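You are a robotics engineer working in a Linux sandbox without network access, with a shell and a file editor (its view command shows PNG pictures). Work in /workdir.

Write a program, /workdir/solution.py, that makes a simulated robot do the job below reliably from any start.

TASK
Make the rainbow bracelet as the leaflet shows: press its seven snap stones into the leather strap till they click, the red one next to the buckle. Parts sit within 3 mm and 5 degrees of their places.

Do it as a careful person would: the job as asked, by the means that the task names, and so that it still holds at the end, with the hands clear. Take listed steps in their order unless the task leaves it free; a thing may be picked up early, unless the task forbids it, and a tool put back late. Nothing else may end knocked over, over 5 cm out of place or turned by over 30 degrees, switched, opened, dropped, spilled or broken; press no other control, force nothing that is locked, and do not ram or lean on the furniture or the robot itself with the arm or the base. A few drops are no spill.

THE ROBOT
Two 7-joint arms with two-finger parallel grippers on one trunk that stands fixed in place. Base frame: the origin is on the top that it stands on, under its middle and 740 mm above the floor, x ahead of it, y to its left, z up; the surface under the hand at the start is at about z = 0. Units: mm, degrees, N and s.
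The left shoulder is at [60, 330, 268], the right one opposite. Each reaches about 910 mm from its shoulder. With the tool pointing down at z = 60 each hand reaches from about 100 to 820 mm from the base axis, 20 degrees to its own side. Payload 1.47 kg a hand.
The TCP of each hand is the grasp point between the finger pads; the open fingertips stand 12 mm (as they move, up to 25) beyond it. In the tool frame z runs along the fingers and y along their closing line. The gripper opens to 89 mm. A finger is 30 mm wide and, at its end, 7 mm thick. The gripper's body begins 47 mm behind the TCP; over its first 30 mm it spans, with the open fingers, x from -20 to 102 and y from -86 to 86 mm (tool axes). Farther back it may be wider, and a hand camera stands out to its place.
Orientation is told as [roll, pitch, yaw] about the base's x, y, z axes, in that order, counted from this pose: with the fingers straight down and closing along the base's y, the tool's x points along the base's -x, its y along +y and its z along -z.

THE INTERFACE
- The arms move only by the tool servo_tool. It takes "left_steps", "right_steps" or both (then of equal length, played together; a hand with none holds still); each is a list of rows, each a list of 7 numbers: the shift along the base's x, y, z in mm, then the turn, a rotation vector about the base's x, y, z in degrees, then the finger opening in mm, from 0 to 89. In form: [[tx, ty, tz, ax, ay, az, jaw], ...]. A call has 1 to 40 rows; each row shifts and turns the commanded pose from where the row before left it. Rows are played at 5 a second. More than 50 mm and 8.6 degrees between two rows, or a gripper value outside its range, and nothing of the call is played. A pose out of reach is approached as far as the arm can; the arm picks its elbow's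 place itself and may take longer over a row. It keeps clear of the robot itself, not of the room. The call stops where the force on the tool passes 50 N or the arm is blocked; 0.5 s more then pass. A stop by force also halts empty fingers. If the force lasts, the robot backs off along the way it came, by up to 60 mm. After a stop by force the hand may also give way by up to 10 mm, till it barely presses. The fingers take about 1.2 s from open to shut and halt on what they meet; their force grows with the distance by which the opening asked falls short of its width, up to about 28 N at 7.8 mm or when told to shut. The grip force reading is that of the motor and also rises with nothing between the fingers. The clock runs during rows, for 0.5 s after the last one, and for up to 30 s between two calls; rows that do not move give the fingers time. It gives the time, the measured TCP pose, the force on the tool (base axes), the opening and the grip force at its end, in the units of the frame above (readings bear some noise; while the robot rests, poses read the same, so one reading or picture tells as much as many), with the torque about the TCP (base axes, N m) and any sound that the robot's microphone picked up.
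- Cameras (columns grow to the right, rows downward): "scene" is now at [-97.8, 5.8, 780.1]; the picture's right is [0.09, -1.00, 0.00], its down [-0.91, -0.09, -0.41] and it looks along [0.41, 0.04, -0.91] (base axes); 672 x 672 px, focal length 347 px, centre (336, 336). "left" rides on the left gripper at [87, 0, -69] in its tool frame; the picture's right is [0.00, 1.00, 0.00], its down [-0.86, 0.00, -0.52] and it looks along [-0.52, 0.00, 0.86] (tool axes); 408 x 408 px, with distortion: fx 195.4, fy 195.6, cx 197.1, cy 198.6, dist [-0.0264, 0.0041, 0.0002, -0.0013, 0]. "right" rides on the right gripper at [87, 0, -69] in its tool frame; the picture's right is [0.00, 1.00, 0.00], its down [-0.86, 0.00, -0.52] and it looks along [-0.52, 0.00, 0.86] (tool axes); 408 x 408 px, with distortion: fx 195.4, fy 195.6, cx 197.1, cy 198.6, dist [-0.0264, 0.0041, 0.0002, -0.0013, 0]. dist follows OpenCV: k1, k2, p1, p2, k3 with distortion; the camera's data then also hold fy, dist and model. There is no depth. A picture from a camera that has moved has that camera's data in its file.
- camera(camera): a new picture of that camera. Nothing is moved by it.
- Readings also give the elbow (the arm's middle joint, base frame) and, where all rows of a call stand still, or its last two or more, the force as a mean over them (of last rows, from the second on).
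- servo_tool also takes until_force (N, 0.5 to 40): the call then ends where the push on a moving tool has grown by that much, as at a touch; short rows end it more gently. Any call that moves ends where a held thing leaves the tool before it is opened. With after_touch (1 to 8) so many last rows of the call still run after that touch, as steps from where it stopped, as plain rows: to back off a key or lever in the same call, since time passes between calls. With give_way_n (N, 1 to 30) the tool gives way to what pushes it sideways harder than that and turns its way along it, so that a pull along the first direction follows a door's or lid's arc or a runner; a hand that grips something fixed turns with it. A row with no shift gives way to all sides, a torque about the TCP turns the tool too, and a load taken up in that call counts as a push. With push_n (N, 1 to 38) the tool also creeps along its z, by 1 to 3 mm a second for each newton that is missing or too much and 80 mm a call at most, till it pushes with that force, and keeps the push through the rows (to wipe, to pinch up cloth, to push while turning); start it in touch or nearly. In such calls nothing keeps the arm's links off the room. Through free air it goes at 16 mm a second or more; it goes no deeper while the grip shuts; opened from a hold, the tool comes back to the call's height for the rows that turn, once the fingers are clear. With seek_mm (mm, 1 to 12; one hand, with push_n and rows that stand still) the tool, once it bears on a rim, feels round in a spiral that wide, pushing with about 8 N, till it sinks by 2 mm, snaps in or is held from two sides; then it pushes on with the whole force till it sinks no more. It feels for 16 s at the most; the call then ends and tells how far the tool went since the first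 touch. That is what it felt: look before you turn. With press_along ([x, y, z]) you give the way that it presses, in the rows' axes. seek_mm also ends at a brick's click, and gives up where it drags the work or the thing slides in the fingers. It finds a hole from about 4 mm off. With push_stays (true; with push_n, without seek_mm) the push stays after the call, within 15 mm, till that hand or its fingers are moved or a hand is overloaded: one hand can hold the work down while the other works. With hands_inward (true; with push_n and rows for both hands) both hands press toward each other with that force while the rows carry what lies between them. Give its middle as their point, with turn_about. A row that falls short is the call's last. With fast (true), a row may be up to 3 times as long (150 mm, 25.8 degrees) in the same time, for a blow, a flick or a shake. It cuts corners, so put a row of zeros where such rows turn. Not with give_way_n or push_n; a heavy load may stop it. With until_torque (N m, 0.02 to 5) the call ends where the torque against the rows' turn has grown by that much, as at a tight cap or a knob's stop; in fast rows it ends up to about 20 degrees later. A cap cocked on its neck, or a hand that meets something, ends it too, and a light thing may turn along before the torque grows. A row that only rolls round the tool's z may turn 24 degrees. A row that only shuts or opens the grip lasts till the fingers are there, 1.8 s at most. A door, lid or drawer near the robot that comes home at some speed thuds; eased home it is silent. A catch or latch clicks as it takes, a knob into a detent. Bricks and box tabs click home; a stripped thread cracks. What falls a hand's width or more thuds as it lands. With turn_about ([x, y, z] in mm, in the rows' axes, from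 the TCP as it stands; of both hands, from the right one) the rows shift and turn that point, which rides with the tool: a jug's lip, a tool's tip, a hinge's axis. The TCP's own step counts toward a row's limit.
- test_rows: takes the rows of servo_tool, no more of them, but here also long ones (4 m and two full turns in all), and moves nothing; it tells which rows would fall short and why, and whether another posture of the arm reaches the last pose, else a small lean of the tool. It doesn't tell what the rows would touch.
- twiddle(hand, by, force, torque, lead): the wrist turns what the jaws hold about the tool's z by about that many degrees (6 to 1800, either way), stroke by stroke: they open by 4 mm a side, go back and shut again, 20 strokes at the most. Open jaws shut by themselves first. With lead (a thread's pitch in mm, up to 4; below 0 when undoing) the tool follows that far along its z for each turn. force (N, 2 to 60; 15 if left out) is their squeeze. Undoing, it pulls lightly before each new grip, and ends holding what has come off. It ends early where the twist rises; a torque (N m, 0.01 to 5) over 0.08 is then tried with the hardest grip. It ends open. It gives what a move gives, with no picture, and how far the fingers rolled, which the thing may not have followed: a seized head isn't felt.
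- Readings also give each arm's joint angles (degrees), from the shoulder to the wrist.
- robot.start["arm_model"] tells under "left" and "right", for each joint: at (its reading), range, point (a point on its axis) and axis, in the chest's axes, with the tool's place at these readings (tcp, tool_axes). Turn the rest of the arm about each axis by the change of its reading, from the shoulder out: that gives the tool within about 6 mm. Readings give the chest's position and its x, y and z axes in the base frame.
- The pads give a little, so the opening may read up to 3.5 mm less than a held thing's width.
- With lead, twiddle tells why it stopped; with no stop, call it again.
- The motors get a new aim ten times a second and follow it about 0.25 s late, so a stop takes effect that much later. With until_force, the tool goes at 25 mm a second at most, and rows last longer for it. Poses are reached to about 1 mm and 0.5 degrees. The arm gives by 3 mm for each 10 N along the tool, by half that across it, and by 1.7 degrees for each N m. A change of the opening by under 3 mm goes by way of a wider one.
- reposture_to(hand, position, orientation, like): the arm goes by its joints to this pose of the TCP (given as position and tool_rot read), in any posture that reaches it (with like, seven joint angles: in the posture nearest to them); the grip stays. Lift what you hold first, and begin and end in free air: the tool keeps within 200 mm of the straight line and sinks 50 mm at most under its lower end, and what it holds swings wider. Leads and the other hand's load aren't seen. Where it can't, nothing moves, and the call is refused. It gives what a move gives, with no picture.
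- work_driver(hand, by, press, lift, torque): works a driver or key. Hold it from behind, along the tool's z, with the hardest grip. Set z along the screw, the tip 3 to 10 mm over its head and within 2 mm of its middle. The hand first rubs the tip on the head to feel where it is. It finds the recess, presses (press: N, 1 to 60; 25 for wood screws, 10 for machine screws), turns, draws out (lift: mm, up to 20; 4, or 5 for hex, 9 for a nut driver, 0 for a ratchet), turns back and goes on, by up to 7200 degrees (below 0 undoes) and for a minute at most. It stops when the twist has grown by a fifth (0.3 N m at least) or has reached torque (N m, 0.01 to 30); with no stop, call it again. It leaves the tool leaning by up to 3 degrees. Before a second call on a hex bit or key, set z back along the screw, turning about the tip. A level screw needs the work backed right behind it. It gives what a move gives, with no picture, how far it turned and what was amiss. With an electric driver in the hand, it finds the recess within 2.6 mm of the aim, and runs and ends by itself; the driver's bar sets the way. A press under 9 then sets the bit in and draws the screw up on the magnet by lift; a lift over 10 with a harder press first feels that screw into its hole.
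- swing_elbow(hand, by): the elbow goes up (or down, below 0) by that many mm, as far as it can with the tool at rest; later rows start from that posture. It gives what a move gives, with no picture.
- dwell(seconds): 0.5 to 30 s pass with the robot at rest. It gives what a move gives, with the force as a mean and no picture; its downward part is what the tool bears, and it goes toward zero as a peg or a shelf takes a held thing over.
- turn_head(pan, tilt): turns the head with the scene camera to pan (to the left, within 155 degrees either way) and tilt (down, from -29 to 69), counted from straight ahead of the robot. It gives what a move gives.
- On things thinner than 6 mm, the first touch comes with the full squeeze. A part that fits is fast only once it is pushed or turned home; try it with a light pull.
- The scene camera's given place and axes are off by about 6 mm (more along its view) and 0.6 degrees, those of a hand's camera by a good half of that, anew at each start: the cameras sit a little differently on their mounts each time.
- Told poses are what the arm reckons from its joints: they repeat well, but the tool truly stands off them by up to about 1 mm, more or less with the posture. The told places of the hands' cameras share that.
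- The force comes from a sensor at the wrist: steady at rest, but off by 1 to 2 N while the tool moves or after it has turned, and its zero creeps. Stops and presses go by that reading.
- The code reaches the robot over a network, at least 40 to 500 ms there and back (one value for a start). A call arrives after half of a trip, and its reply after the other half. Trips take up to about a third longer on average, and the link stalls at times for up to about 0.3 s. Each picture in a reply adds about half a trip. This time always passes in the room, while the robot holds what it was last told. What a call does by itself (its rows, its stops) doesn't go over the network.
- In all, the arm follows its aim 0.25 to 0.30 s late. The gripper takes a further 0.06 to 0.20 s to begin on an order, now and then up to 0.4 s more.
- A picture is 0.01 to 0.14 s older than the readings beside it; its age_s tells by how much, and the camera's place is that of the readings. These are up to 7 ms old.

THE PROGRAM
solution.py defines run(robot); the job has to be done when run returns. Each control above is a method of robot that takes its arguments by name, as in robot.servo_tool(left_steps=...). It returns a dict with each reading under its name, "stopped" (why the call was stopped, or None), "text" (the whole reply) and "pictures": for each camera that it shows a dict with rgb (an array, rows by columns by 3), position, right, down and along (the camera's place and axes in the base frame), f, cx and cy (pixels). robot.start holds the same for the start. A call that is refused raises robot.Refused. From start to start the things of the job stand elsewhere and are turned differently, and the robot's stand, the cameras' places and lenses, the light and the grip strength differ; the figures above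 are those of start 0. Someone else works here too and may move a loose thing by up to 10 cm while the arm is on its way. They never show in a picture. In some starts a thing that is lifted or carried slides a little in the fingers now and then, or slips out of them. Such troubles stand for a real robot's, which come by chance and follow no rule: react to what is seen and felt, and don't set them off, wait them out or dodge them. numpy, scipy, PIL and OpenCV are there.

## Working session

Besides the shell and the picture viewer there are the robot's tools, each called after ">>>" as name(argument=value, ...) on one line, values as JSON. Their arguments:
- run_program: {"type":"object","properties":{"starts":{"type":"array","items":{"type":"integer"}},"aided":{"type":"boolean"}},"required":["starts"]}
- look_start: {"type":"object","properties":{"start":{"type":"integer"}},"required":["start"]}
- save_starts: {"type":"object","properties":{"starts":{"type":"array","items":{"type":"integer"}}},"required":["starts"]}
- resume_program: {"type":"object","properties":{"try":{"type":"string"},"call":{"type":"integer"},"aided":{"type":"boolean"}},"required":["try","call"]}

Start 0 reads:
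clock: 0.0
left_position: [391.1, 247.6, 303.4]
left_tool_rot: [0.0, -0.1, 0.1]
left_force: [0.0, 0.0, 0.0]
left_torque: [0.0, 0.0, 0.0]
left_finger_gap: 88.8
left_grip_force: 0.0
left_joint angles: [80.6, -46.0, -46.6, 128.0, -31.7, 87.8, -134.3]
left_elbow: [66.9, 519.9, 497.0]
right_position: [384.6, -75.3, 326.5]
right_tool_rot: [0.0, 0.0, 0.0]
right_force: [0.0, 0.0, 0.0]
right_torque: [0.0, 0.0, 0.0]
right_finger_gap: 88.8
right_grip_force: 0.1
right_joint angles: [40.4, -13.0, -2.1, 114.4, -0.5, 78.5, -141.4]
right_elbow: [50.4, -341.0, 564.9]
chest position: [0.1, 0.0, 268.2]
chest axes: [[1.0, 0.0004, 0.0], [-0.0004, 1.0, 0.0], [0.0, 0.0, 1.0]]
head pan, tilt: [5.4, 65.5]
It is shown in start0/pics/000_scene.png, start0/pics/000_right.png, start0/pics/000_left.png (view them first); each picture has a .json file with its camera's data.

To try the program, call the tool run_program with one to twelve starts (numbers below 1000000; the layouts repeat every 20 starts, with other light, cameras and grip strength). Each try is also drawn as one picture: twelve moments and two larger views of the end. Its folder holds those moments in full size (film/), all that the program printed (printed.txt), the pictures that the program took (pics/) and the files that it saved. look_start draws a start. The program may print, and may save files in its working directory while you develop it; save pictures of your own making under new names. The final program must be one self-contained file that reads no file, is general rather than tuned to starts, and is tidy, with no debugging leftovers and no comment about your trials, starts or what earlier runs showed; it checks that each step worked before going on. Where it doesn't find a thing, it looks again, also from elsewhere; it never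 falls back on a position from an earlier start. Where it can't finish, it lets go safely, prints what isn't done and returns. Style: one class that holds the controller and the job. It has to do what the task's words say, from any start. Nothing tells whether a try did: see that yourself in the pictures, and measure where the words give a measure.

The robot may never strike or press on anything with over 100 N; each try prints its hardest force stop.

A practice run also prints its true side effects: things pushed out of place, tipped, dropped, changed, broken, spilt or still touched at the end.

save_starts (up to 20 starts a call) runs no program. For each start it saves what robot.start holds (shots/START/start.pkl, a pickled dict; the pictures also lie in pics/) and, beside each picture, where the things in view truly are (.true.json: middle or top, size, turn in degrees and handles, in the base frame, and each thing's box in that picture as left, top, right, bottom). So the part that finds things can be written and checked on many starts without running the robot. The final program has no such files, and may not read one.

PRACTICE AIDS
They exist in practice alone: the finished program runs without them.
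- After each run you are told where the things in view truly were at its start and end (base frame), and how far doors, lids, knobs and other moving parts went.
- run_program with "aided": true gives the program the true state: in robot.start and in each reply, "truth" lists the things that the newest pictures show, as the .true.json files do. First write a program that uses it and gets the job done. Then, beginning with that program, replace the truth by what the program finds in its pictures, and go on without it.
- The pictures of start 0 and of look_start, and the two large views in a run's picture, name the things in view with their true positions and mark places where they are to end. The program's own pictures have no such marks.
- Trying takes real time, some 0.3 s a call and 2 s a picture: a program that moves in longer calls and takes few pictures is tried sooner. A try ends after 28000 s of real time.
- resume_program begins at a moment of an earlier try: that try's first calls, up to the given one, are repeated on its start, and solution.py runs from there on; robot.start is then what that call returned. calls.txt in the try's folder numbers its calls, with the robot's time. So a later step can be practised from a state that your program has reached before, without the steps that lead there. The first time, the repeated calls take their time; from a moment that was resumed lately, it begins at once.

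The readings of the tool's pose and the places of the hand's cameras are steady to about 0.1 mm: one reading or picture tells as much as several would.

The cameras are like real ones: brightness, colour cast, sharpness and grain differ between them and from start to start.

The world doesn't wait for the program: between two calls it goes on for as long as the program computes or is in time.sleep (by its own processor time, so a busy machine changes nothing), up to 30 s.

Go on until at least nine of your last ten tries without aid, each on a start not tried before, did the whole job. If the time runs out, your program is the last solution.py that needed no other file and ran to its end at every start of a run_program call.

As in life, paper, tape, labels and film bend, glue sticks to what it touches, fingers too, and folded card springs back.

```bash
cd /workdir; ls -laR . | head -50; cat start0/pics/*.json; nproc; free -g
```

```text
.:
total 16
drwxr-xr-x  4 agent agent 4096 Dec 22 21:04 .
drwxr-xr-x 22 root  root  4096 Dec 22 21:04 ..
drwxr-xr-x  2 agent agent 4096 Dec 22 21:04 pics
drwxr-xr-x  3 agent agent 4096 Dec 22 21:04 start0

./pics:
total 8
drwxr-xr-x 2 agent agent 4096 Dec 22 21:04 .
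drwxr-xr-x 4 agent agent 4096 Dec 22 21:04 ..

./start0:
total 12
drwxr-xr-x 3 agent agent 4096 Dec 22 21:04 .
drwxr-xr-x 4 agent agent 4096 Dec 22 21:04 ..
drwxr-xr-x 2 agent agent 4096 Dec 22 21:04 pics

./start0/pics:
total 1200
drwxr-xr-x 2 agent agent   4096 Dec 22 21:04 .
drwxr-xr-x 3 agent agent   4096 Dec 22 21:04 ..
-rw-r--r-- 1 agent agent    268 Jan  1  1970 000_left.json
-rw-r--r-- 1 agent agent 256736 Jan  1  1970 000_left.png
-rw-r--r-- 1 agent agent    272 Jan  1  1970 000_right.json
-rw-r--r-- 1 agent agent 280007 Jan  1  1970 000_right.png
-rw-r--r-- 1 agent agent    193 Jan  1  1970 000_scene.json
-rw-r--r-- 1 agent agent 664284 Jan  1  1970 000_scene.png
{"position": [303.8, 247.7, 373.4], "right": [-0.0002, 1.0, -0.0002], "down": [0.855, 0.0003, 0.5187], "along": [0.5187, -0.0, -0.855], "f": 195.4, "cx": 197.1, "cy": 198.6, "fy": 195.6, "dist": [-0.0264, 0.0041, 0.0002, -0.0013, 0], "model": "radial", "age_s": 0.045}{"position": [298.0, -75.3, 396.8], "right": [0.0025, 1.0, -0.001], "down": [0.8557, -0.0017, 0.5176], "along": [0.5176, -0.0021, -0.8557], "f": 195.4, "cx": 197.1, "cy": 198.6, "fy": 195.6, "dist": [-0.0264, 0.0041, 0.0002, -0.0013, 0], "model": "radial", "age_s": 0.027}{"position": [-97.8, 5.8, 780.1], "right": [0.0938, -0.9956, 0.0], "down": [-0.9061, -0.0853, -0.4144], "along": [0.4126, 0.0389, -0.9101], "f": 347.4, "cx": 336.0, "cy": 336.0, "age_s": 0.022}2
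               total        used        free      shared  buff/cache   available
Mem:               3           0           3           0           0           3
Swap:              0           0           0
```

View /workdir/start0/pics/000_scene.png

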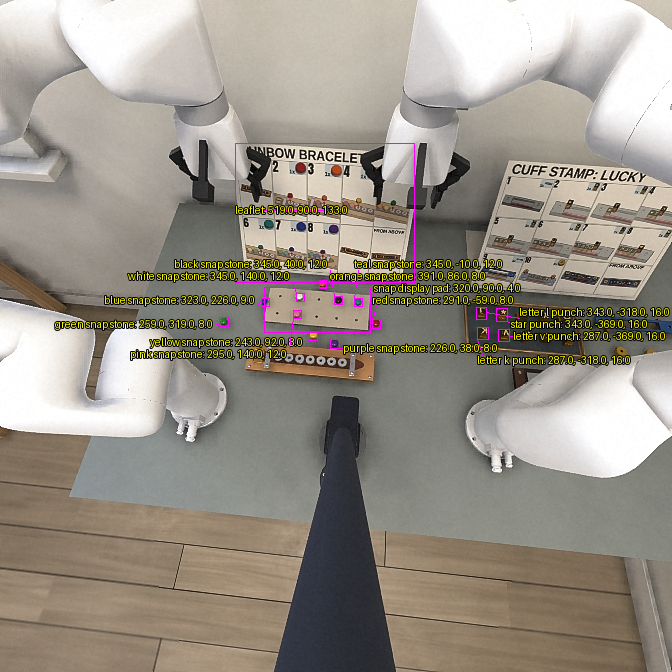

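View /workdir/start0/pics/000_right.png

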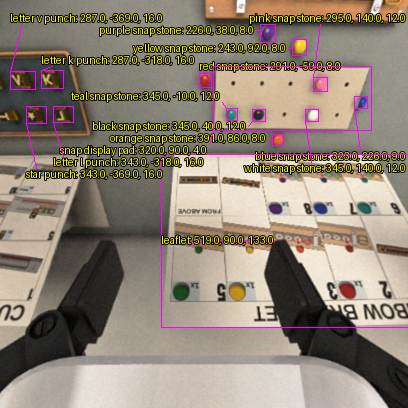

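View /workdir/start0/pics/000_left.png

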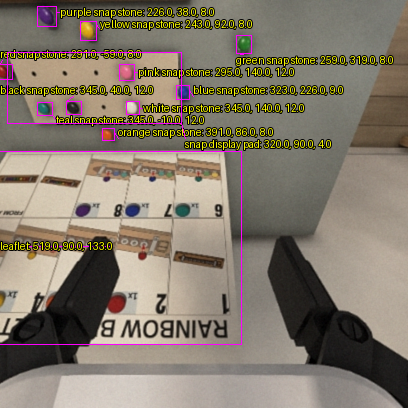

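>>> save_starts(starts=[0,1,2,3,4,5,6,7,8,9,10,11,12,13,14,15,16,17,18,19])

```text
shots/0: start.pkl, pics/000_scene.true.json, pics/000_right.true.json, pics/000_left.true.json
shots/1: start.pkl, pics/000_scene.true.json, pics/000_right.true.json, pics/000_left.true.json
shots/2: start.pkl, pics/000_scene.true.json, pics/000_right.true.json, pics/000_left.true.json
shots/3: start.pkl, pics/000_scene.true.json, pics/000_right.true.json, pics/000_left.true.json
shots/4: start.pkl, pics/000_scene.true.json, pics/000_right.true.json, pics/000_left.true.json
shots/5: start.pkl, pics/000_scene.true.json, pics/000_right.true.json, pics/000_left.true.json
shots/6: start.pkl, pics/000_scene.true.json, pics/000_right.true.json, pics/000_left.true.json
shots/7: start.pkl, pics/000_scene.true.json, pics/000_right.true.json, pics/000_left.true.json
shots/8: start.pkl, pics/000_scene.true.json, pics/000_right.true.json, pics/000_left.true.json
shots/9: start.pkl, pics/000_scene.true.json, pics/000_right.true.json, pics/000_left.true.json
shots/10: start.pkl, pics/000_scene.true.json, pics/000_right.true.json, pics/000_left.true.json
shots/11: start.pkl, pics/000_scene.true.json, pics/000_right.true.json, pics/000_left.true.json
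shots/12: start.pkl, pics/000_scene.true.json, pics/000_right.true.json, pics/000_left.true.json
shots/13: start.pkl, pics/000_scene.true.json, pics/000_right.true.json, pics/000_left.true.json
shots/14: start.pkl, pics/000_scene.true.json, pics/000_right.true.json, pics/000_left.true.json
shots/15: start.pkl, pics/000_scene.true.json, pics/000_right.true.json, pics/000_left.true.json
shots/16: start.pkl, pics/000_scene.true.json, pics/000_right.true.json, pics/000_left.true.json
shots/17: start.pkl, pics/000_scene.true.json, pics/000_right.true.json, pics/000_left.true.json
shots/18: start.pkl, pics/000_scene.true.json, pics/000_right.true.json, pics/000_left.true.json
shots/19: start.pkl, pics/000_scene.true.json, pics/000_right.true.json, pics/000_left.true.json
```

```bash
cd /workdir; ls shots/0 shots/0/pics; cat shots/0/pics/000_scene.true.json; echo; python3 -c "
import pickle
d=pickle.load(open('shots/0/start.pkl','rb'))
for k,v in d.items():
    if k=='pictures':
        for c,p in v.items(): print(c,{a:(b if a!='rgb' else b.shape) for a,b in p.items()})
    else: print(k,repr(v))
"; python3 -c "import cv2,scipy,numpy,sys;print(cv2.__version__,scipy.__version__,numpy.__version__,sys.version)"; pip list 2>/dev/null
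```

```text
shots/0:
pics
start.pkl

shots/0/pics:
000_left.json
000_left.png
000_left.true.json
000_right.json
000_right.png
000_right.true.json
000_scene.json
000_scene.png
000_scene.true.json
{"time_s": 0.0, "things": [{"name": "red snap stone", "centre": [291.0, -59.0, 8.0], "size": [20.0, 20.0, 16.0], "yaw": -24.0, "tilt": 0, "foot_top_z": [0.0, 16.0], "box": [372, 319, 380, 328]}, {"name": "orange snap stone", "centre": [391.0, 86.0, 8.0], "size": [20.0, 20.0, 16.0], "yaw": 98.0, "tilt": 0, "foot_top_z": [0.0, 16.0], "box": [319, 280, 326, 288]}, {"name": "yellow snap stone", "centre": [243.0, 92.0, 8.0], "size": [20.0, 20.0, 16.0], "yaw": 73.0, "tilt": 0, "foot_top_z": [0.0, 16.0], "box": [309, 331, 317, 340]}, {"name": "green snap stone", "centre": [259.0, 319.0, 8.0], "size": [20.0, 20.0, 16.0], "yaw": -37.0, "tilt": 0, "foot_top_z": [0.0, 16.0], "box": [219, 317, 228, 326]}, {"name": "teal snap stone", "centre": [345.0, -10.0, 12.0], "size": [20.0, 20.0, 16.0], "yaw": -90.0, "tilt": 0, "foot_top_z": [4.0, 20.0], "box": [354, 298, 362, 306]}, {"name": "blue snap stone", "centre": [323.0, 226.0, 9.0], "size": [20.0, 20.0, 16.0], "yaw": 145.0, "tilt": 34, "foot_top_z": [-5.0, 23.0], "box": [261, 298, 269, 306]}, {"name": "purple snap stone", "centre": [226.0, 38.0, 8.0], "size": [20.0, 20.0, 16.0], "yaw": 127.0, "tilt": 0, "foot_top_z": [0.0, 16.0], "box": [330, 339, 339, 348]}, {"name": "leaflet", "centre": [519.0, 90.0, 133.0], "size": [420.0, 193.0, 265.0], "yaw": -90.0, "tilt": 0, "foot_top_z": [0.0, 265.0], "box": [235, 143, 414, 282]}, {"name": "white snap stone", "centre": [345.0, 140.0, 12.0], "size": [20.0, 20.0, 16.0], "yaw": -90.0, "tilt": 0, "foot_top_z": [4.0, 20.0], "box": [296, 293, 304, 301]}, {"name": "pink snap stone", "centre": [295.0, 140.0, 12.0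], "size": [20.0, 20.0, 16.0], "yaw": -90.0, "tilt": 0, "foot_top_z": [4.0, 20.0], "box": [293, 310, 301, 318]}, {"name": "black snap stone", "centre": [345.0, 40.0, 12.0], "size": [20.0, 20.0, 16.0], "yaw": -90.0, "tilt": 0, "foot_top_z": [4.0, 20.0], "box": [334, 296, 342, 304]}, {"name": "snap display pad", "centre": [320.0, 90.0, 4.0], "size": [260.0, 100.0, 8.0], "yaw": -90.0, "tilt": 0, "foot_top_z": [0.0, 8.0], "box": [264, 287, 370, 332]}, {"name": "letter l punch", "centre": [343.0, -318.0, 16.0], "size": [16.0, 26.0, 23.0], "yaw": 90.0, "tilt": 0, "foot_top_z": [4.0, 27.0], "box": [476, 307, 486, 319]}, {"name": "letter k punch", "centre": [287.0, -318.0, 16.0], "size": [16.0, 26.0, 23.0], "yaw": -90.0, "tilt": 0, "foot_top_z": [4.0, 27.0], "box": [477, 327, 488, 339]}, {"name": "star punch", "centre": [343.0, -369.0, 16.0], "size": [16.0, 26.0, 23.0], "yaw": -96.0, "tilt": 0, "foot_top_z": [4.0, 27.0], "box": [496, 308, 507, 321]}, {"name": "letter v punch", "centre": [287.0, -369.0, 16.0], "size": [16.0, 26.0, 23.0], "yaw": 90.0, "tilt": 0, "foot_top_z": [4.0, 27.0], "box": [498, 329, 509, 341]}]}
stopped None
text 'clock: 0.0\nleft_position: [391.1, 247.6, 303.4]\nleft_tool_rot: [0.0, -0.1, 0.1]\nleft_force: [0.0, 0.0, 0.0]\nleft_torque: [0.0, 0.0, 0.0]\nleft_finger_gap: 88.8\nleft_grip_force: 0.0\nleft_joint angles: [80.6, -46.0, -46.6, 128.0, -31.7, 87.8, -134.3]\nleft_elbow: [66.9, 519.9, 497.0]\nright_position: [384.6, -75.3, 326.5]\nright_tool_rot: [0.0, 0.0, 0.0]\nright_force: [0.0, 0.0, 0.0]\nright_torque: [0.0, 0.0, 0.0]\nright_finger_gap: 88.8\nright_grip_force: 0.1\nright_joint angles: [40.4, -13.0, -2.1, 114.4, -0.5, 78.5, -141.4]\nright_elbow: [50.4, -341.0, 564.9]\nchest position: [0.1, 0.0, 268.2]\nchest axes: [[1.0, 0.0004, 0.0], [-0.0004, 1.0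, 0.0], [0.0, 0.0, 1.0]]\nhead pan, tilt: [5.4, 65.5]'
clock 0.0
left_position [391.1, 247.6, 303.4]
left_tool_rot [0.0, -0.1, 0.1]
left_force [0.0, 0.0, 0.0]
left_torque [0.0, 0.0, 0.0]
left_finger_gap 88.8
left_grip_force 0.0
left_joint angles [80.6, -46.0, -46.6, 128.0, -31.7, 87.8, -134.3]
left_elbow [66.9, 519.9, 497.0]
right_position [384.6, -75.3, 326.5]
right_tool_rot [0.0, 0.0, 0.0]
right_force [0.0, 0.0, 0.0]
right_torque [0.0, 0.0, 0.0]
right_finger_gap 88.8
right_grip_force 0.1
right_joint angles [40.4, -13.0, -2.1, 114.4, -0.5, 78.5, -141.4]
right_elbow [50.4, -341.0, 564.9]
chest position [0.1, 0.0, 268.2]
chest axes [[1.0, 0.0004, 0.0], [-0.0004, 1.0, 0.0], [0.0, 0.0, 1.0]]
head pan, tilt [5.4, 65.5]
scene {'position': array([-97.8,   5.8, 780.1]), 'right': array([ 0.0938, -0.9956,  0.    ]), 'down': array([-0.9061, -0.0853, -0.4144]), 'along': array([ 0.4126,  0.0389, -0.9101]), 'f': 347.4, 'cx': 336.0, 'cy': 336.0, 'age_s': 0.022, 'rgb': (672, 672, 3)}
right {'position': array([298. , -75.3, 396.8]), 'right': array([ 0.0025,  1.    , -0.001 ]), 'down': array([ 0.8557, -0.0017,  0.5176]), 'along': array([ 0.5176, -0.0021, -0.8557]), 'f': 195.4, 'cx': 197.1, 'cy': 198.6, 'fy': 195.6, 'dist': array([-0.0264,  0.0041,  0.0002, -0.0013,  0.    ]), 'model': 'radial', 'age_s': 0.027, 'rgb': (408, 408, 3)}
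left {'position': array([303.8, 247.7, 373.4]), 'right': array([-2.e-04,  1.e+00, -2.e-04]), 'down': array([8.550e-01, 3.000e-04, 5.187e-01]), 'along': array([ 0.5187, -0.    , -0.855 ]), 'f': 195.4, 'cx': 197.1, 'cy': 198.6, 'fy': 195.6, 'dist': array([-0.0264,  0.0041,  0.0002, -0.0013,  0.    ]), 'model': 'radial', 'age_s': 0.045, 'rgb': (408, 408, 3)}
arm_model {'left': {'at': [80.61, -46.03, -46.62, 127.98, -31.66, 87.81, -134.27], 'range': [[-175.0, 175.0], [-116.0, 118.0], [-175.0, 175.0], [-3.0, 181.0], [-175.0, 175.0], [-95.0, 178.0], [-175.0, 175.0]], 'point': [[60.0, 330.0, 0.0], [60.0, 330.0, 0.0], [25.6, 538.0, 203.5], [67.3, 519.6, 229.4], [337.4, 301.5, 282.5], [337.4, 301.5, 282.5], [390.7, 247.2, 185.6]], 'axis': [[0.0, 0.0, -1.0], [0.9866, 0.1632, 0.0], [0.1174, -0.71, -0.6943], [0.5953, 0.61, -0.5231], [-0.6988, 0.7143, 0.0377], [0.7149, 0.6993, 0.0017], [-0.0017, -0.0008, 1.0]], 'slides': [False, False, False, False, False, False, False], 'tcp': [391.0, 247.4, 35.8], 'tool_axes': [[-1.0, -0.0016, -0.0017], [-0.0016, 1.0, 0.0008], [0.0017, 0.0008, -1.0]]}, 'right': {'at': [40.45, -12.99, -2.06, 114.41, -0.5, 78.54, -141.42], 'range': [[-175.0, 175.0], [-116.0, 118.0], [-175.0, 175.0], [-3.0, 181.0], [-175.0, 175.0], [-95.0, 178.0], [-175.0, 175.0]], 'point': [[60.0, -330.0, 0.0], [60.0, -330.0, 0.0], [9.9, -372.7, 285.5], [50.0, -341.0, 297.3], [325.1, -122.8, 305.4], [325.1, -122.8, 305.4], [384.6, -75.5, 208.5]], 'axis': [[0.0, 0.0, 1.0], [-0.6487, 0.761, 0.0], [-0.1711, -0.1458, 0.9744], [-0.6216, 0.7833, 0.0081], [0.7668, 0.6105, -0.1982], [-0.623, 0.7823, -0.0005], [0.0007, -0.0001, -1.0]], 'slides': [False, False, False, False, False, False, False], 'tcp': [384.7, -75.5, 58.7], 'tool_axes': [[-1.0, 0.0008, -0.0007], [0.0008, 1.0, -0.0001], [0.0007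, -0.0001, -1.0]]}}
4.12.0 1.16.1 2.3.5 3.13.15 (main, Aug  5 2026, 12:25:43) [GCC 15.3.0]
```

View /workdir/shots/0/pics/000_scene.png

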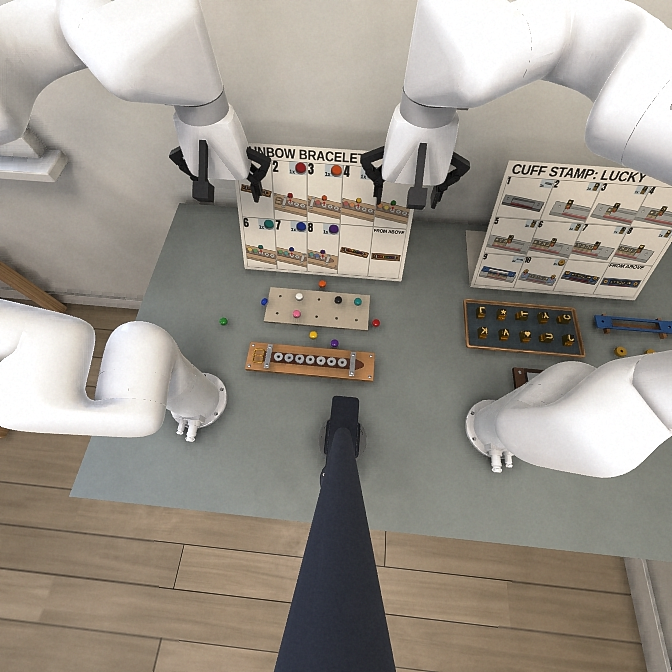

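```bash
cd /workdir; python3 -c "
import json,pickle
for s in range(20):
    seen={}
    for c in ['scene','left','right']:
        for t in json.load(open(f'shots/{s}/pics/000_{c}.true.json'))['things']: seen.setdefault(t['name'],t)
    d=pickle.load(open(f'shots/{s}/start.pkl','rb'))
    print('==',s,d['left_position'],d['right_position'],d['head pan, tilt'],d['chest position'])
    for n,t in seen.items():
        if 'punch' in n: continue
        print('   ',n,t.get('centre'),t['size'] if 'stone' not in n else '',t['yaw'],t['tilt'],{k:v for k,v in t.items() if k not in ('name','centre','size','yaw','tilt','box','foot_top_z')} or '')
"
python3 -c "
from PIL import Image
for g in range(4):
  W=Image.new('RGB',(1500,1200))
  for i in range(6):
    s=g*6+i
    if s>19: break
    im=Image.open(f'/workdir/shots/{s}/pics/000_scene.png').crop((130,130,530,450)).resize((750,600),Image.LANCZOS).resize((500,400),Image.LANCZOS)
    W.paste(Image.open(f'/workdir/shots/{s}/pics/000_scene.png').crop((100,130,572,450)).resize((590,400),Image.LANCZOS),((i%2)*750,(i//2)*400))
  W.save(f'/workdir/pics/m{g}.png')
Image.open('/workdir/shots/0/pics/000_scene.png').crop((200,130,440,400)).resize((1200,1350),Image.LANCZOS).save('/workdir/pics/z0.png')
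"
```

```text
== 0 [391.1, 247.6, 303.4] [384.6, -75.3, 326.5] [5.4, 65.5] [0.1, 0.0, 268.2]
    red snap stone [291.0, -59.0, 8.0]  -24.0 0 
    orange snap stone [391.0, 86.0, 8.0]  98.0 0 
    yellow snap stone [243.0, 92.0, 8.0]  73.0 0 
    green snap stone [259.0, 319.0, 8.0]  -37.0 0 
    teal snap stone [345.0, -10.0, 12.0]  -90.0 0 
    blue snap stone [323.0, 226.0, 9.0]  145.0 34 
    purple snap stone [226.0, 38.0, 8.0]  127.0 0 
    leaflet [519.0, 90.0, 133.0] [420.0, 193.0, 265.0] -90.0 0 
    white snap stone [345.0, 140.0, 12.0]  -90.0 0 
    pink snap stone [295.0, 140.0, 12.0]  -90.0 0 
    black snap stone [345.0, 40.0, 12.0]  -90.0 0 
    snap display pad [320.0, 90.0, 4.0] [260.0, 100.0, 8.0] -90.0 0 
== 1 [352.6, 299.2, 348.7] [459.8, -47.2, 254.9] [22.9, 61.5] [-0.1, -0.1, 268.0]
    red snap stone [255.0, 14.0, 8.0]  118.0 0 
    orange snap stone [345.0, 140.0, 12.0]  -90.0 0 
    yellow snap stone [259.0, 142.0, 8.0]  -112.0 0 
    green snap stone [274.0, 322.0, 8.0]  130.0 0 
    teal snap stone [366.0, -59.0, 8.0]  -96.0 0 
    blue snap stone [234.0, 212.0, 8.0]  146.0 0 
    purple snap stone [233.0, 70.0, 8.0]  -51.0 0 
    leaflet [517.0, 134.0, 133.0] [420.0, 193.0, 265.0] -90.0 0 
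    black snap stone [345.0, 90.0, 12.0]  -90.0 0 
    snap display pad [320.0, 140.0, 4.0] [260.0, 100.0, 8.0] -90.0 0 
    white snap stone [345.0, 190.0, 12.0]  -90.0 0 
    pink snap stone [295.0, 190.0, 12.0]  -90.0 0 
== 2 [409.9, 214.9, 289.4] [436.2, -156.7, 297.2] [18.0, 52.0] [-0.1, 0.0, 267.9]
    red snap stone [338.0, -25.0, 8.0]  115.0 0 
    orange snap stone [498.0, 74.0, 8.0]  -98.0 0 
    yellow snap stone [395.0, 90.0, 12.0]  -90.0 0 
    green snap stone [409.0, 313.0, 8.0]  86.0 0 
    teal snap stone [470.0, -76.0, 8.0]  42.0 0 
    blue snap stone [324.0, 208.0, 8.0]  -160.0 0 
    purple snap stone [322.0, 50.0, 8.0]  51.0 0 
    pink snap stone [395.0, 140.0, 12.0]  -90.0 0 
    white snap stone [445.0, 140.0, 12.0]  -90.0 0 
    snap display pad [420.0, 90.0, 4.0] [260.0, 100.0, 8.0] -90.0 0 
    leaflet [619.0, 90.0, 133.0] [420.0, 193.0, 265.0] -90.0 0 
    black snap stone [445.0, 40.0, 12.0]  -90.0 0 
== 3 [380.5, 91.6, 350.2] [425.8, -181.6, 289.2] [-1.3, 68.3] [0.0, -0.0, 268.0]
    red snap stone [195.0, -60.0, 12.0]  -90.0 0 
    orange snap stone [293.0, -20.0, 8.0]  157.0 0 
    yellow snap stone [132.0, 99.0, 8.0]  -141.0 0 
    green snap stone [264.0, 226.0, 8.0]  8.0 0 
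    teal snap stone [245.0, -60.0, 12.0]  -90.0 0 
    blue snap stone [126.0, 151.0, 8.0]  -39.0 0 
    purple snap stone [140.0, -82.0, 8.0]  11.0 0 
    leaflet [421.0, 21.0, 133.0] [420.0, 193.0, 265.0] -90.0 0 
    white snap stone [245.0, 90.0, 12.0]  -90.0 0 
    black snap stone [245.0, -10.0, 12.0]  -90.0 0 
    pink snap stone [195.0, 90.0, 12.0]  -90.0 0 
    snap display pad [220.0, 40.0, 4.0] [260.0, 100.0, 8.0] -90.0 0 
== 4 [350.4, 175.0, 343.7] [380.1, -94.9, 295.2] [11.8, 48.9] [-0.2, 0.0, 268.0]
    red snap stone [293.0, -78.0, 8.0]  -3.0 0 
    orange snap stone [444.0, 65.0, 8.0]  9.0 0 
    yellow snap stone [345.0, 90.0, 12.0]  -90.0 0 
    green snap stone [424.0, 248.0, 8.0]  -88.0 0 
    teal snap stone [395.0, -10.0, 12.0]  -90.0 0 
    blue snap stone [324.0, 289.0, 8.0]  -111.0 0 
    purple snap stone [291.0, 39.0, 8.0]  -144.0 0 
    black snap stone [395.0, 40.0, 12.0]  -90.0 0 
    pink snap stone [345.0, 140.0, 12.0]  -90.0 0 
    leaflet [569.0, 90.0, 133.0] [420.0, 193.0, 265.0] -90.0 0 
    white snap stone [395.0, 140.0, 12.0]  -90.0 0 
    snap display pad [370.0, 90.0, 4.0] [260.0, 100.0, 8.0] -90.0 0 
== 5 [438.4, 148.6, 249.9] [388.2, -251.1, 293.2] [-1.1, 60.3] [-0.1, -0.2, 268.0]
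    red snap stone [345.0, -60.0, 12.0]  -90.0 0 
    orange snap stone [434.0, 37.0, 8.0]  -87.0 0 
    yellow snap stone [345.0, 40.0, 12.0]  -90.0 0 
    green snap stone [378.0, 220.0, 8.0]  89.0 0 
    teal snap stone [425.0, -133.0, 8.0]  -5.0 0 
    blue snap stone [337.0, 202.0, 8.0]  158.0 0 
    purple snap stone [279.0, -40.0, 8.0]  -51.0 0 
    leaflet [571.0, 17.0, 133.0] [420.0, 193.0, 265.0] -89.0 0 
    white snap stone [395.0, 90.0, 12.0]  -90.0 0 
    pink snap stone [345.0, 90.0, 12.0]  -90.0 0 
    snap display pad [370.0, 40.0, 4.0] [260.0, 100.0, 8.0] -90.0 0 
    black snap stone [395.0, -10.0, 12.0]  -90.0 0 
== 6 [440.9, 140.8, 270.9] [423.5, -186.8, 304.7] [23.0, 68.8] [0.0, 0.0, 267.9]
    red snap stone [249.0, -96.0, 8.0]  -97.0 0 
    orange snap stone [393.0, 70.0, 8.0]  -93.0 0 
    yellow snap stone [295.0, 40.0, 12.0]  -90.0 0 
    green snap stone [319.0, 291.0, 8.0]  139.0 0 
    teal snap stone [297.0, -114.0, 8.0]  -140.0 0 
    blue snap stone [291.0, 208.0, 8.0]  51.0 0 
    purple snap stone [295.0, -10.0, 12.0]  -90.0 0 
    leaflet [519.0, 40.0, 133.0] [420.0, 193.0, 265.0] -90.0 0 
    white snap stone [345.0, 90.0, 12.0]  -90.0 0 
    pink snap stone [295.0, 90.0, 12.0]  -90.0 0 
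    snap display pad [320.0, 40.0, 4.0] [260.0, 100.0, 8.0] -90.0 0 
    black snap stone [345.0, -10.0, 12.0]  -90.0 0 
== 7 [387.8, 56.2, 286.0] [387.7, -252.7, 342.7] [2.0, 67.5] [0.2, -0.2, 268.1]
    red snap stone [107.0, -180.0, 8.0]  169.0 0 
    orange snap stone [333.0, 28.0, 9.0]  36.0 34 
    yellow snap stone [251.0, 40.0, 12.0]  -88.0 0 
    green snap stone [212.0, 219.0, 8.0]  151.0 0 
    teal snap stone [253.0, -142.0, 8.0]  -130.0 0 
    blue snap stone [249.0, 176.0, 9.0]  25.0 33 
    purple snap stone [189.0, 27.0, 8.0]  -62.0 0 
    leaflet [471.0, 76.0, 133.0] [420.0, 193.0, 265.0] -92.0 0 
    white snap stone [299.0, 92.0, 12.0]  -88.0 0 
    black snap stone [303.0, -8.0, 12.0]  -88.0 0 
    snap display pad [276.0, 41.0, 4.0] [260.0, 100.0, 8.0] -88.0 0 
    pink snap stone [249.0, 90.0, 12.0]  -88.0 0 
== 8 [388.9, 47.9, 338.8] [406.3, -220.7, 316.9] [0.4, 61.5] [0.0, -0.0, 267.9]
    red snap stone [241.0, -138.0, 8.0]  -81.0 0 
    orange snap stone [434.0, 49.0, 8.0]  -169.0 0 
    yellow snap stone [290.0, 81.0, 8.0]  -98.0 0 
    green snap stone [366.0, 259.0, 8.0]  109.0 0 
    teal snap stone [301.0, -190.0, 8.0]  -72.0 0 
    blue snap stone [301.0, 219.0, 8.0]  86.0 0 
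    purple snap stone [275.0, -33.0, 8.0]  22.0 0 
    leaflet [571.0, -36.0, 133.0] [420.0, 193.0, 265.0] -88.0 0 
    white snap stone [395.0, 90.0, 12.0]  -90.0 0 
    black snap stone [395.0, -10.0, 12.0]  -90.0 0 
    pink snap stone [345.0, 90.0, 12.0]  -90.0 0 
    snap display pad [370.0, 40.0, 4.0] [260.0, 100.0, 8.0] -90.0 0 
== 9 [398.4, 326.1, 287.6] [389.8, -44.4, 284.5] [38.6, 64.3] [0.1, 0.0, 268.0]
    red snap stone [206.0, -54.0, 8.0]  -113.0 0 
    orange snap stone [395.0, 171.0, 8.0]  -169.0 0 
    yellow snap stone [115.0, 128.0, 8.0]  -134.0 0 
    green snap stone [287.0, 402.0, 8.0]  -74.0 0 
    teal snap stone [332.0, 4.0, 9.0]  -107.0 34 
    blue snap stone [187.0, 374.0, 8.0]  20.0 0 
    purple snap stone [295.0, 90.0, 12.0]  -90.0 0 
    leaflet [520.0, 118.0, 133.0] [420.0, 193.0, 265.0] -91.0 0 
    black snap stone [345.0, 90.0, 12.0]  -90.0 0 
    white snap stone [345.0, 190.0, 12.0]  -90.0 0 
    pink snap stone [295.0, 190.0, 12.0]  -90.0 0 
    snap display pad [320.0, 140.0, 4.0] [260.0, 100.0, 8.0] -90.0 0 
== 10 [462.3, 19.0, 293.5] [435.0, -452.1, 331.0] [-7.2, 64.9] [-0.3, -0.1, 267.9]
    red snap stone [209.0, -173.0, 8.0]  -106.0 0 
    orange snap stone [343.0, 49.0, 12.0]  -90.0 0 
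    yellow snap stone [226.0, -4.0, 8.0]  -166.0 0 
    green snap stone [342.0, 149.0, 12.0]  -90.0 0 
    teal snap stone [256.0, -138.0, 8.0]  -101.0 0 
    blue snap stone [228.0, 127.0, 8.0]  -5.0 0 
    purple snap stone [228.0, -96.0, 8.0]  -56.0 0 
    leaflet [512.0, -69.0, 133.0] [420.0, 193.0, 265.0] -89.0 0 
    black snap stone [343.0, -1.0, 12.0]  -90.0 0 
    white snap stone [343.0, 99.0, 12.0]  -90.0 0 
    snap display pad [318.0, 49.0, 4.0] [260.0, 100.0, 8.0] -90.0 0 
    pink snap stone [293.0, 99.0, 12.0]  -90.0 0 
== 11 [462.7, 6.0, 253.6] [373.9, -454.2, 338.5] [-4.5, 65.2] [0.1, 0.1, 268.0]
    red snap stone [194.0, -148.0, 8.0]  78.0 0 
    orange snap stone [295.0, -60.0, 12.0]  -90.0 0 
    yellow snap stone [245.0, -60.0, 12.0]  -90.0 0 
    green snap stone [347.0, 109.0, 8.0]  153.0 0 
    teal snap stone [314.0, -242.0, 8.0]  -58.0 0 
    blue snap stone [198.0, -47.0, 8.0]  -82.0 0 
    purple snap stone [198.0, -3.0, 8.0]  -31.0 0 
    leaflet [456.0, -180.0, 133.0] [420.0, 193.0, 265.0] -92.0 0 
    white snap stone [295.0, -10.0, 12.0]  -90.0 0 
    black snap stone [295.0, -110.0, 12.0]  -90.0 0 
    snap display pad [270.0, -60.0, 4.0] [260.0, 100.0, 8.0] -90.0 0 
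    pink snap stone [245.0, -10.0, 12.0]  -90.0 0 
== 12 [460.8, -41.4, 254.9] [334.7, -466.8, 350.2] [-7.6, 62.5] [0.0, 0.1, 268.1]
    red snap stone [139.0, -203.0, 8.0]  -33.0 0 
    orange snap stone [333.0, -14.0, 8.0]  19.0 0 
    yellow snap stone [172.0, -28.0, 8.0]  -13.0 0 
    green snap stone [280.0, 76.0, 12.0]  -81.0 0 
    teal snap stone [317.0, -225.0, 8.0]  -63.0 0 
    blue snap stone [173.0, 64.0, 8.0]  81.0 0 
    purple snap stone [253.0, -79.0, 12.0]  -81.0 0 
    leaflet [464.0, -29.0, 133.0] [420.0, 193.0, 265.0] -89.0 0 
    black snap stone [303.0, -72.0, 12.0]  -81.0 0 
    white snap stone [288.0, 27.0, 12.0]  -81.0 0 
    snap display pad [271.0, -26.0, 4.0] [260.0, 100.0, 8.0] -81.0 0 
    pink snap stone [238.0, 20.0, 12.0]  -81.0 0 
== 13 [411.2, 212.5, 282.0] [450.2, -107.7, 272.9] [19.4, 65.2] [-0.1, -0.1, 267.8]
    red snap stone [201.0, -62.0, 8.0]  -78.0 0 
    orange snap stone [342.0, 76.0, 8.0]  158.0 0 
    yellow snap stone [171.0, 117.0, 8.0]  -146.0 0 
    green snap stone [181.0, 351.0, 8.0]  132.0 0 
    teal snap stone [257.0, -78.0, 8.0]  -95.0 0 
    blue snap stone [172.0, 204.0, 8.0]  -160.0 0 
    purple snap stone [199.0, 46.0, 8.0]  -173.0 0 
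    leaflet [469.0, 90.0, 133.0] [420.0, 193.0, 265.0] -90.0 0 
    white snap stone [295.0, 140.0, 12.0]  -90.0 0 
    pink snap stone [245.0, 140.0, 12.0]  -90.0 0 
    snap display pad [270.0, 90.0, 4.0] [260.0, 100.0, 8.0] -90.0 0 
    black snap stone [295.0, 40.0, 12.0]  -90.0 0 
== 14 [432.2, 165.9, 275.8] [407.8, -218.6, 259.4] [3.1, 57.1] [-0.2, -0.1, 267.9]
    red snap stone [221.0, -94.0, 8.0]  62.0 0 
    orange snap stone [406.0, 99.0, 12.0]  -87.0 0 
    yellow snap stone [292.0, 97.0, 8.0]  -116.0 0 
    green snap stone [417.0, 287.0, 8.0]  152.0 0 
    teal snap stone [317.0, -194.0, 8.0]  -7.0 0 
    blue snap stone [350.0, 196.0, 12.0]  -87.0 0 
    purple snap stone [290.0, 12.0, 8.0]  -31.0 0 
    leaflet [569.0, 90.0, 133.0] [420.0, 193.0, 265.0] -90.0 0 
    white snap stone [403.0, 149.0, 12.0]  -87.0 0 
    pink snap stone [353.0, 146.0, 12.0]  -87.0 0 
    snap display pad [381.0, 98.0, 4.0] [260.0, 100.0, 8.0] -87.0 0 
    black snap stone [409.0, 49.0, 12.0]  -87.0 0 
== 15 [379.7, 93.1, 290.0] [383.9, -257.7, 316.3] [4.7, 58.0] [0.0, 0.1, 268.0]
    red snap stone [245.0, -212.0, 8.0]  55.0 0 
    orange snap stone [395.0, 40.0, 12.0]  -90.0 0 
    yellow snap stone [288.0, 38.0, 8.0]  -108.0 0 
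    green snap stone [395.0, 140.0, 12.0]  -90.0 0 
    teal snap stone [372.0, -179.0, 8.0]  114.0 0 
    blue snap stone [280.0, 130.0, 8.0]  169.0 0 
    purple snap stone [314.0, -35.0, 9.0]  -91.0 33 
    leaflet [553.0, 23.0, 133.0] [420.0, 193.0, 265.0] -88.0 0 
    white snap stone [395.0, 90.0, 12.0]  -90.0 0 
    pink snap stone [345.0, 90.0, 12.0]  -90.0 0 
    snap display pad [370.0, 40.0, 4.0] [260.0, 100.0, 8.0] -90.0 0 
    black snap stone [395.0, -10.0, 12.0]  -90.0 0 
== 16 [455.3, 81.1, 243.0] [397.1, -236.4, 269.8] [-4.2, 58.8] [0.1, 0.1, 267.9]
    red snap stone [274.0, -103.0, 8.0]  102.0 0 
    orange snap stone [395.0, 40.0, 12.0]  -90.0 0 
    yellow snap stone [292.0, -14.0, 8.0]  -128.0 0 
    green snap stone [296.0, 267.0, 8.0]  -9.0 0 
    teal snap stone [354.0, -188.0, 8.0]  83.0 0 
    blue snap stone [291.0, 134.0, 8.0]  22.0 0 
    purple snap stone [345.0, -10.0, 12.0]  -90.0 0 
    leaflet [560.0, 124.0, 133.0] [420.0, 193.0, 265.0] -89.0 0 
    white snap stone [395.0, 90.0, 12.0]  -90.0 0 
    black snap stone [395.0, -10.0, 12.0]  -90.0 0 
    pink snap stone [345.0, 90.0, 12.0]  -90.0 0 
    snap display pad [370.0, 40.0, 4.0] [260.0, 100.0, 8.0] -90.0 0 
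== 17 [427.4, 178.2, 287.6] [414.6, -206.4, 281.1] [6.6, 62.3] [-0.1, -0.2, 268.1]
    red snap stone [229.0, -84.0, 8.0]  -20.0 0 
    orange snap stone [342.0, 96.0, 8.0]  -48.0 0 
    yellow snap stone [195.0, 60.0, 8.0]  -33.0 0 
    green snap stone [326.0, 216.0, 9.0]  -28.0 33 
    teal snap stone [229.0, -129.0, 8.0]  -113.0 0 
    blue snap stone [194.0, 227.0, 8.0]  -178.0 0 
    purple snap stone [251.0, -46.0, 9.0]  55.0 33 
    leaflet [472.0, 36.0, 133.0] [420.0, 193.0, 265.0] -89.0 0 
    white snap stone [295.0, 140.0, 12.0]  -90.0 0 
    pink snap stone [245.0, 140.0, 12.0]  -90.0 0 
    black snap stone [295.0, 40.0, 12.0]  -90.0 0 
    snap display pad [270.0, 90.0, 4.0] [260.0, 100.0, 8.0] -90.0 0 
== 18 [450.8, 103.8, 285.6] [491.9, -278.3, 258.3] [4.7, 68.8] [0.0, -0.0, 268.0]
    red snap stone [226.0, -74.0, 8.0]  59.0 0 
    orange snap stone [376.0, 49.0, 9.0]  12.0 32 
    yellow snap stone [241.0, 71.0, 8.0]  27.0 0 
    green snap stone [340.0, 222.0, 8.0]  -92.0 0 
    teal snap stone [358.0, -145.0, 8.0]  34.0 0 
    blue snap stone [226.0, 188.0, 8.0]  -27.0 0 
    purple snap stone [295.0, -10.0, 12.0]  -90.0 0 
    leaflet [521.0, 76.0, 133.0] [420.0, 193.0, 265.0] -88.0 0 
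    white snap stone [345.0, 90.0, 12.0]  -90.0 0 
    black snap stone [345.0, -10.0, 12.0]  -90.0 0 
    pink snap stone [295.0, 90.0, 12.0]  -90.0 0 
    snap display pad [320.0, 40.0, 4.0] [260.0, 100.0, 8.0] -90.0 0 
== 19 [424.0, 393.6, 314.2] [549.4, -37.4, 273.6] [23.8, 60.3] [-0.1, -0.2, 268.0]
    red snap stone [299.0, 23.0, 8.0]  -125.0 0 
    orange snap stone [446.0, 152.0, 8.0]  119.0 0 
    yellow snap stone [345.0, 140.0, 12.0]  -90.0 0 
    green snap stone [303.0, 387.0, 8.0]  7.0 0 
    teal snap stone [447.0, 74.0, 8.0]  4.0 0 
    blue snap stone [236.0, 375.0, 8.0]  -170.0 0 
    purple snap stone [314.0, 100.0, 9.0]  54.0 34 
    leaflet [569.0, 140.0, 133.0] [420.0, 193.0, 265.0] -90.0 0 
    black snap stone [395.0, 90.0, 12.0]  -90.0 0 
    white snap stone [395.0, 190.0, 12.0]  -90.0 0 
    snap display pad [370.0, 140.0, 4.0] [260.0, 100.0, 8.0] -90.0 0 
    pink snap stone [345.0, 190.0, 12.0]  -90.0 0 
```

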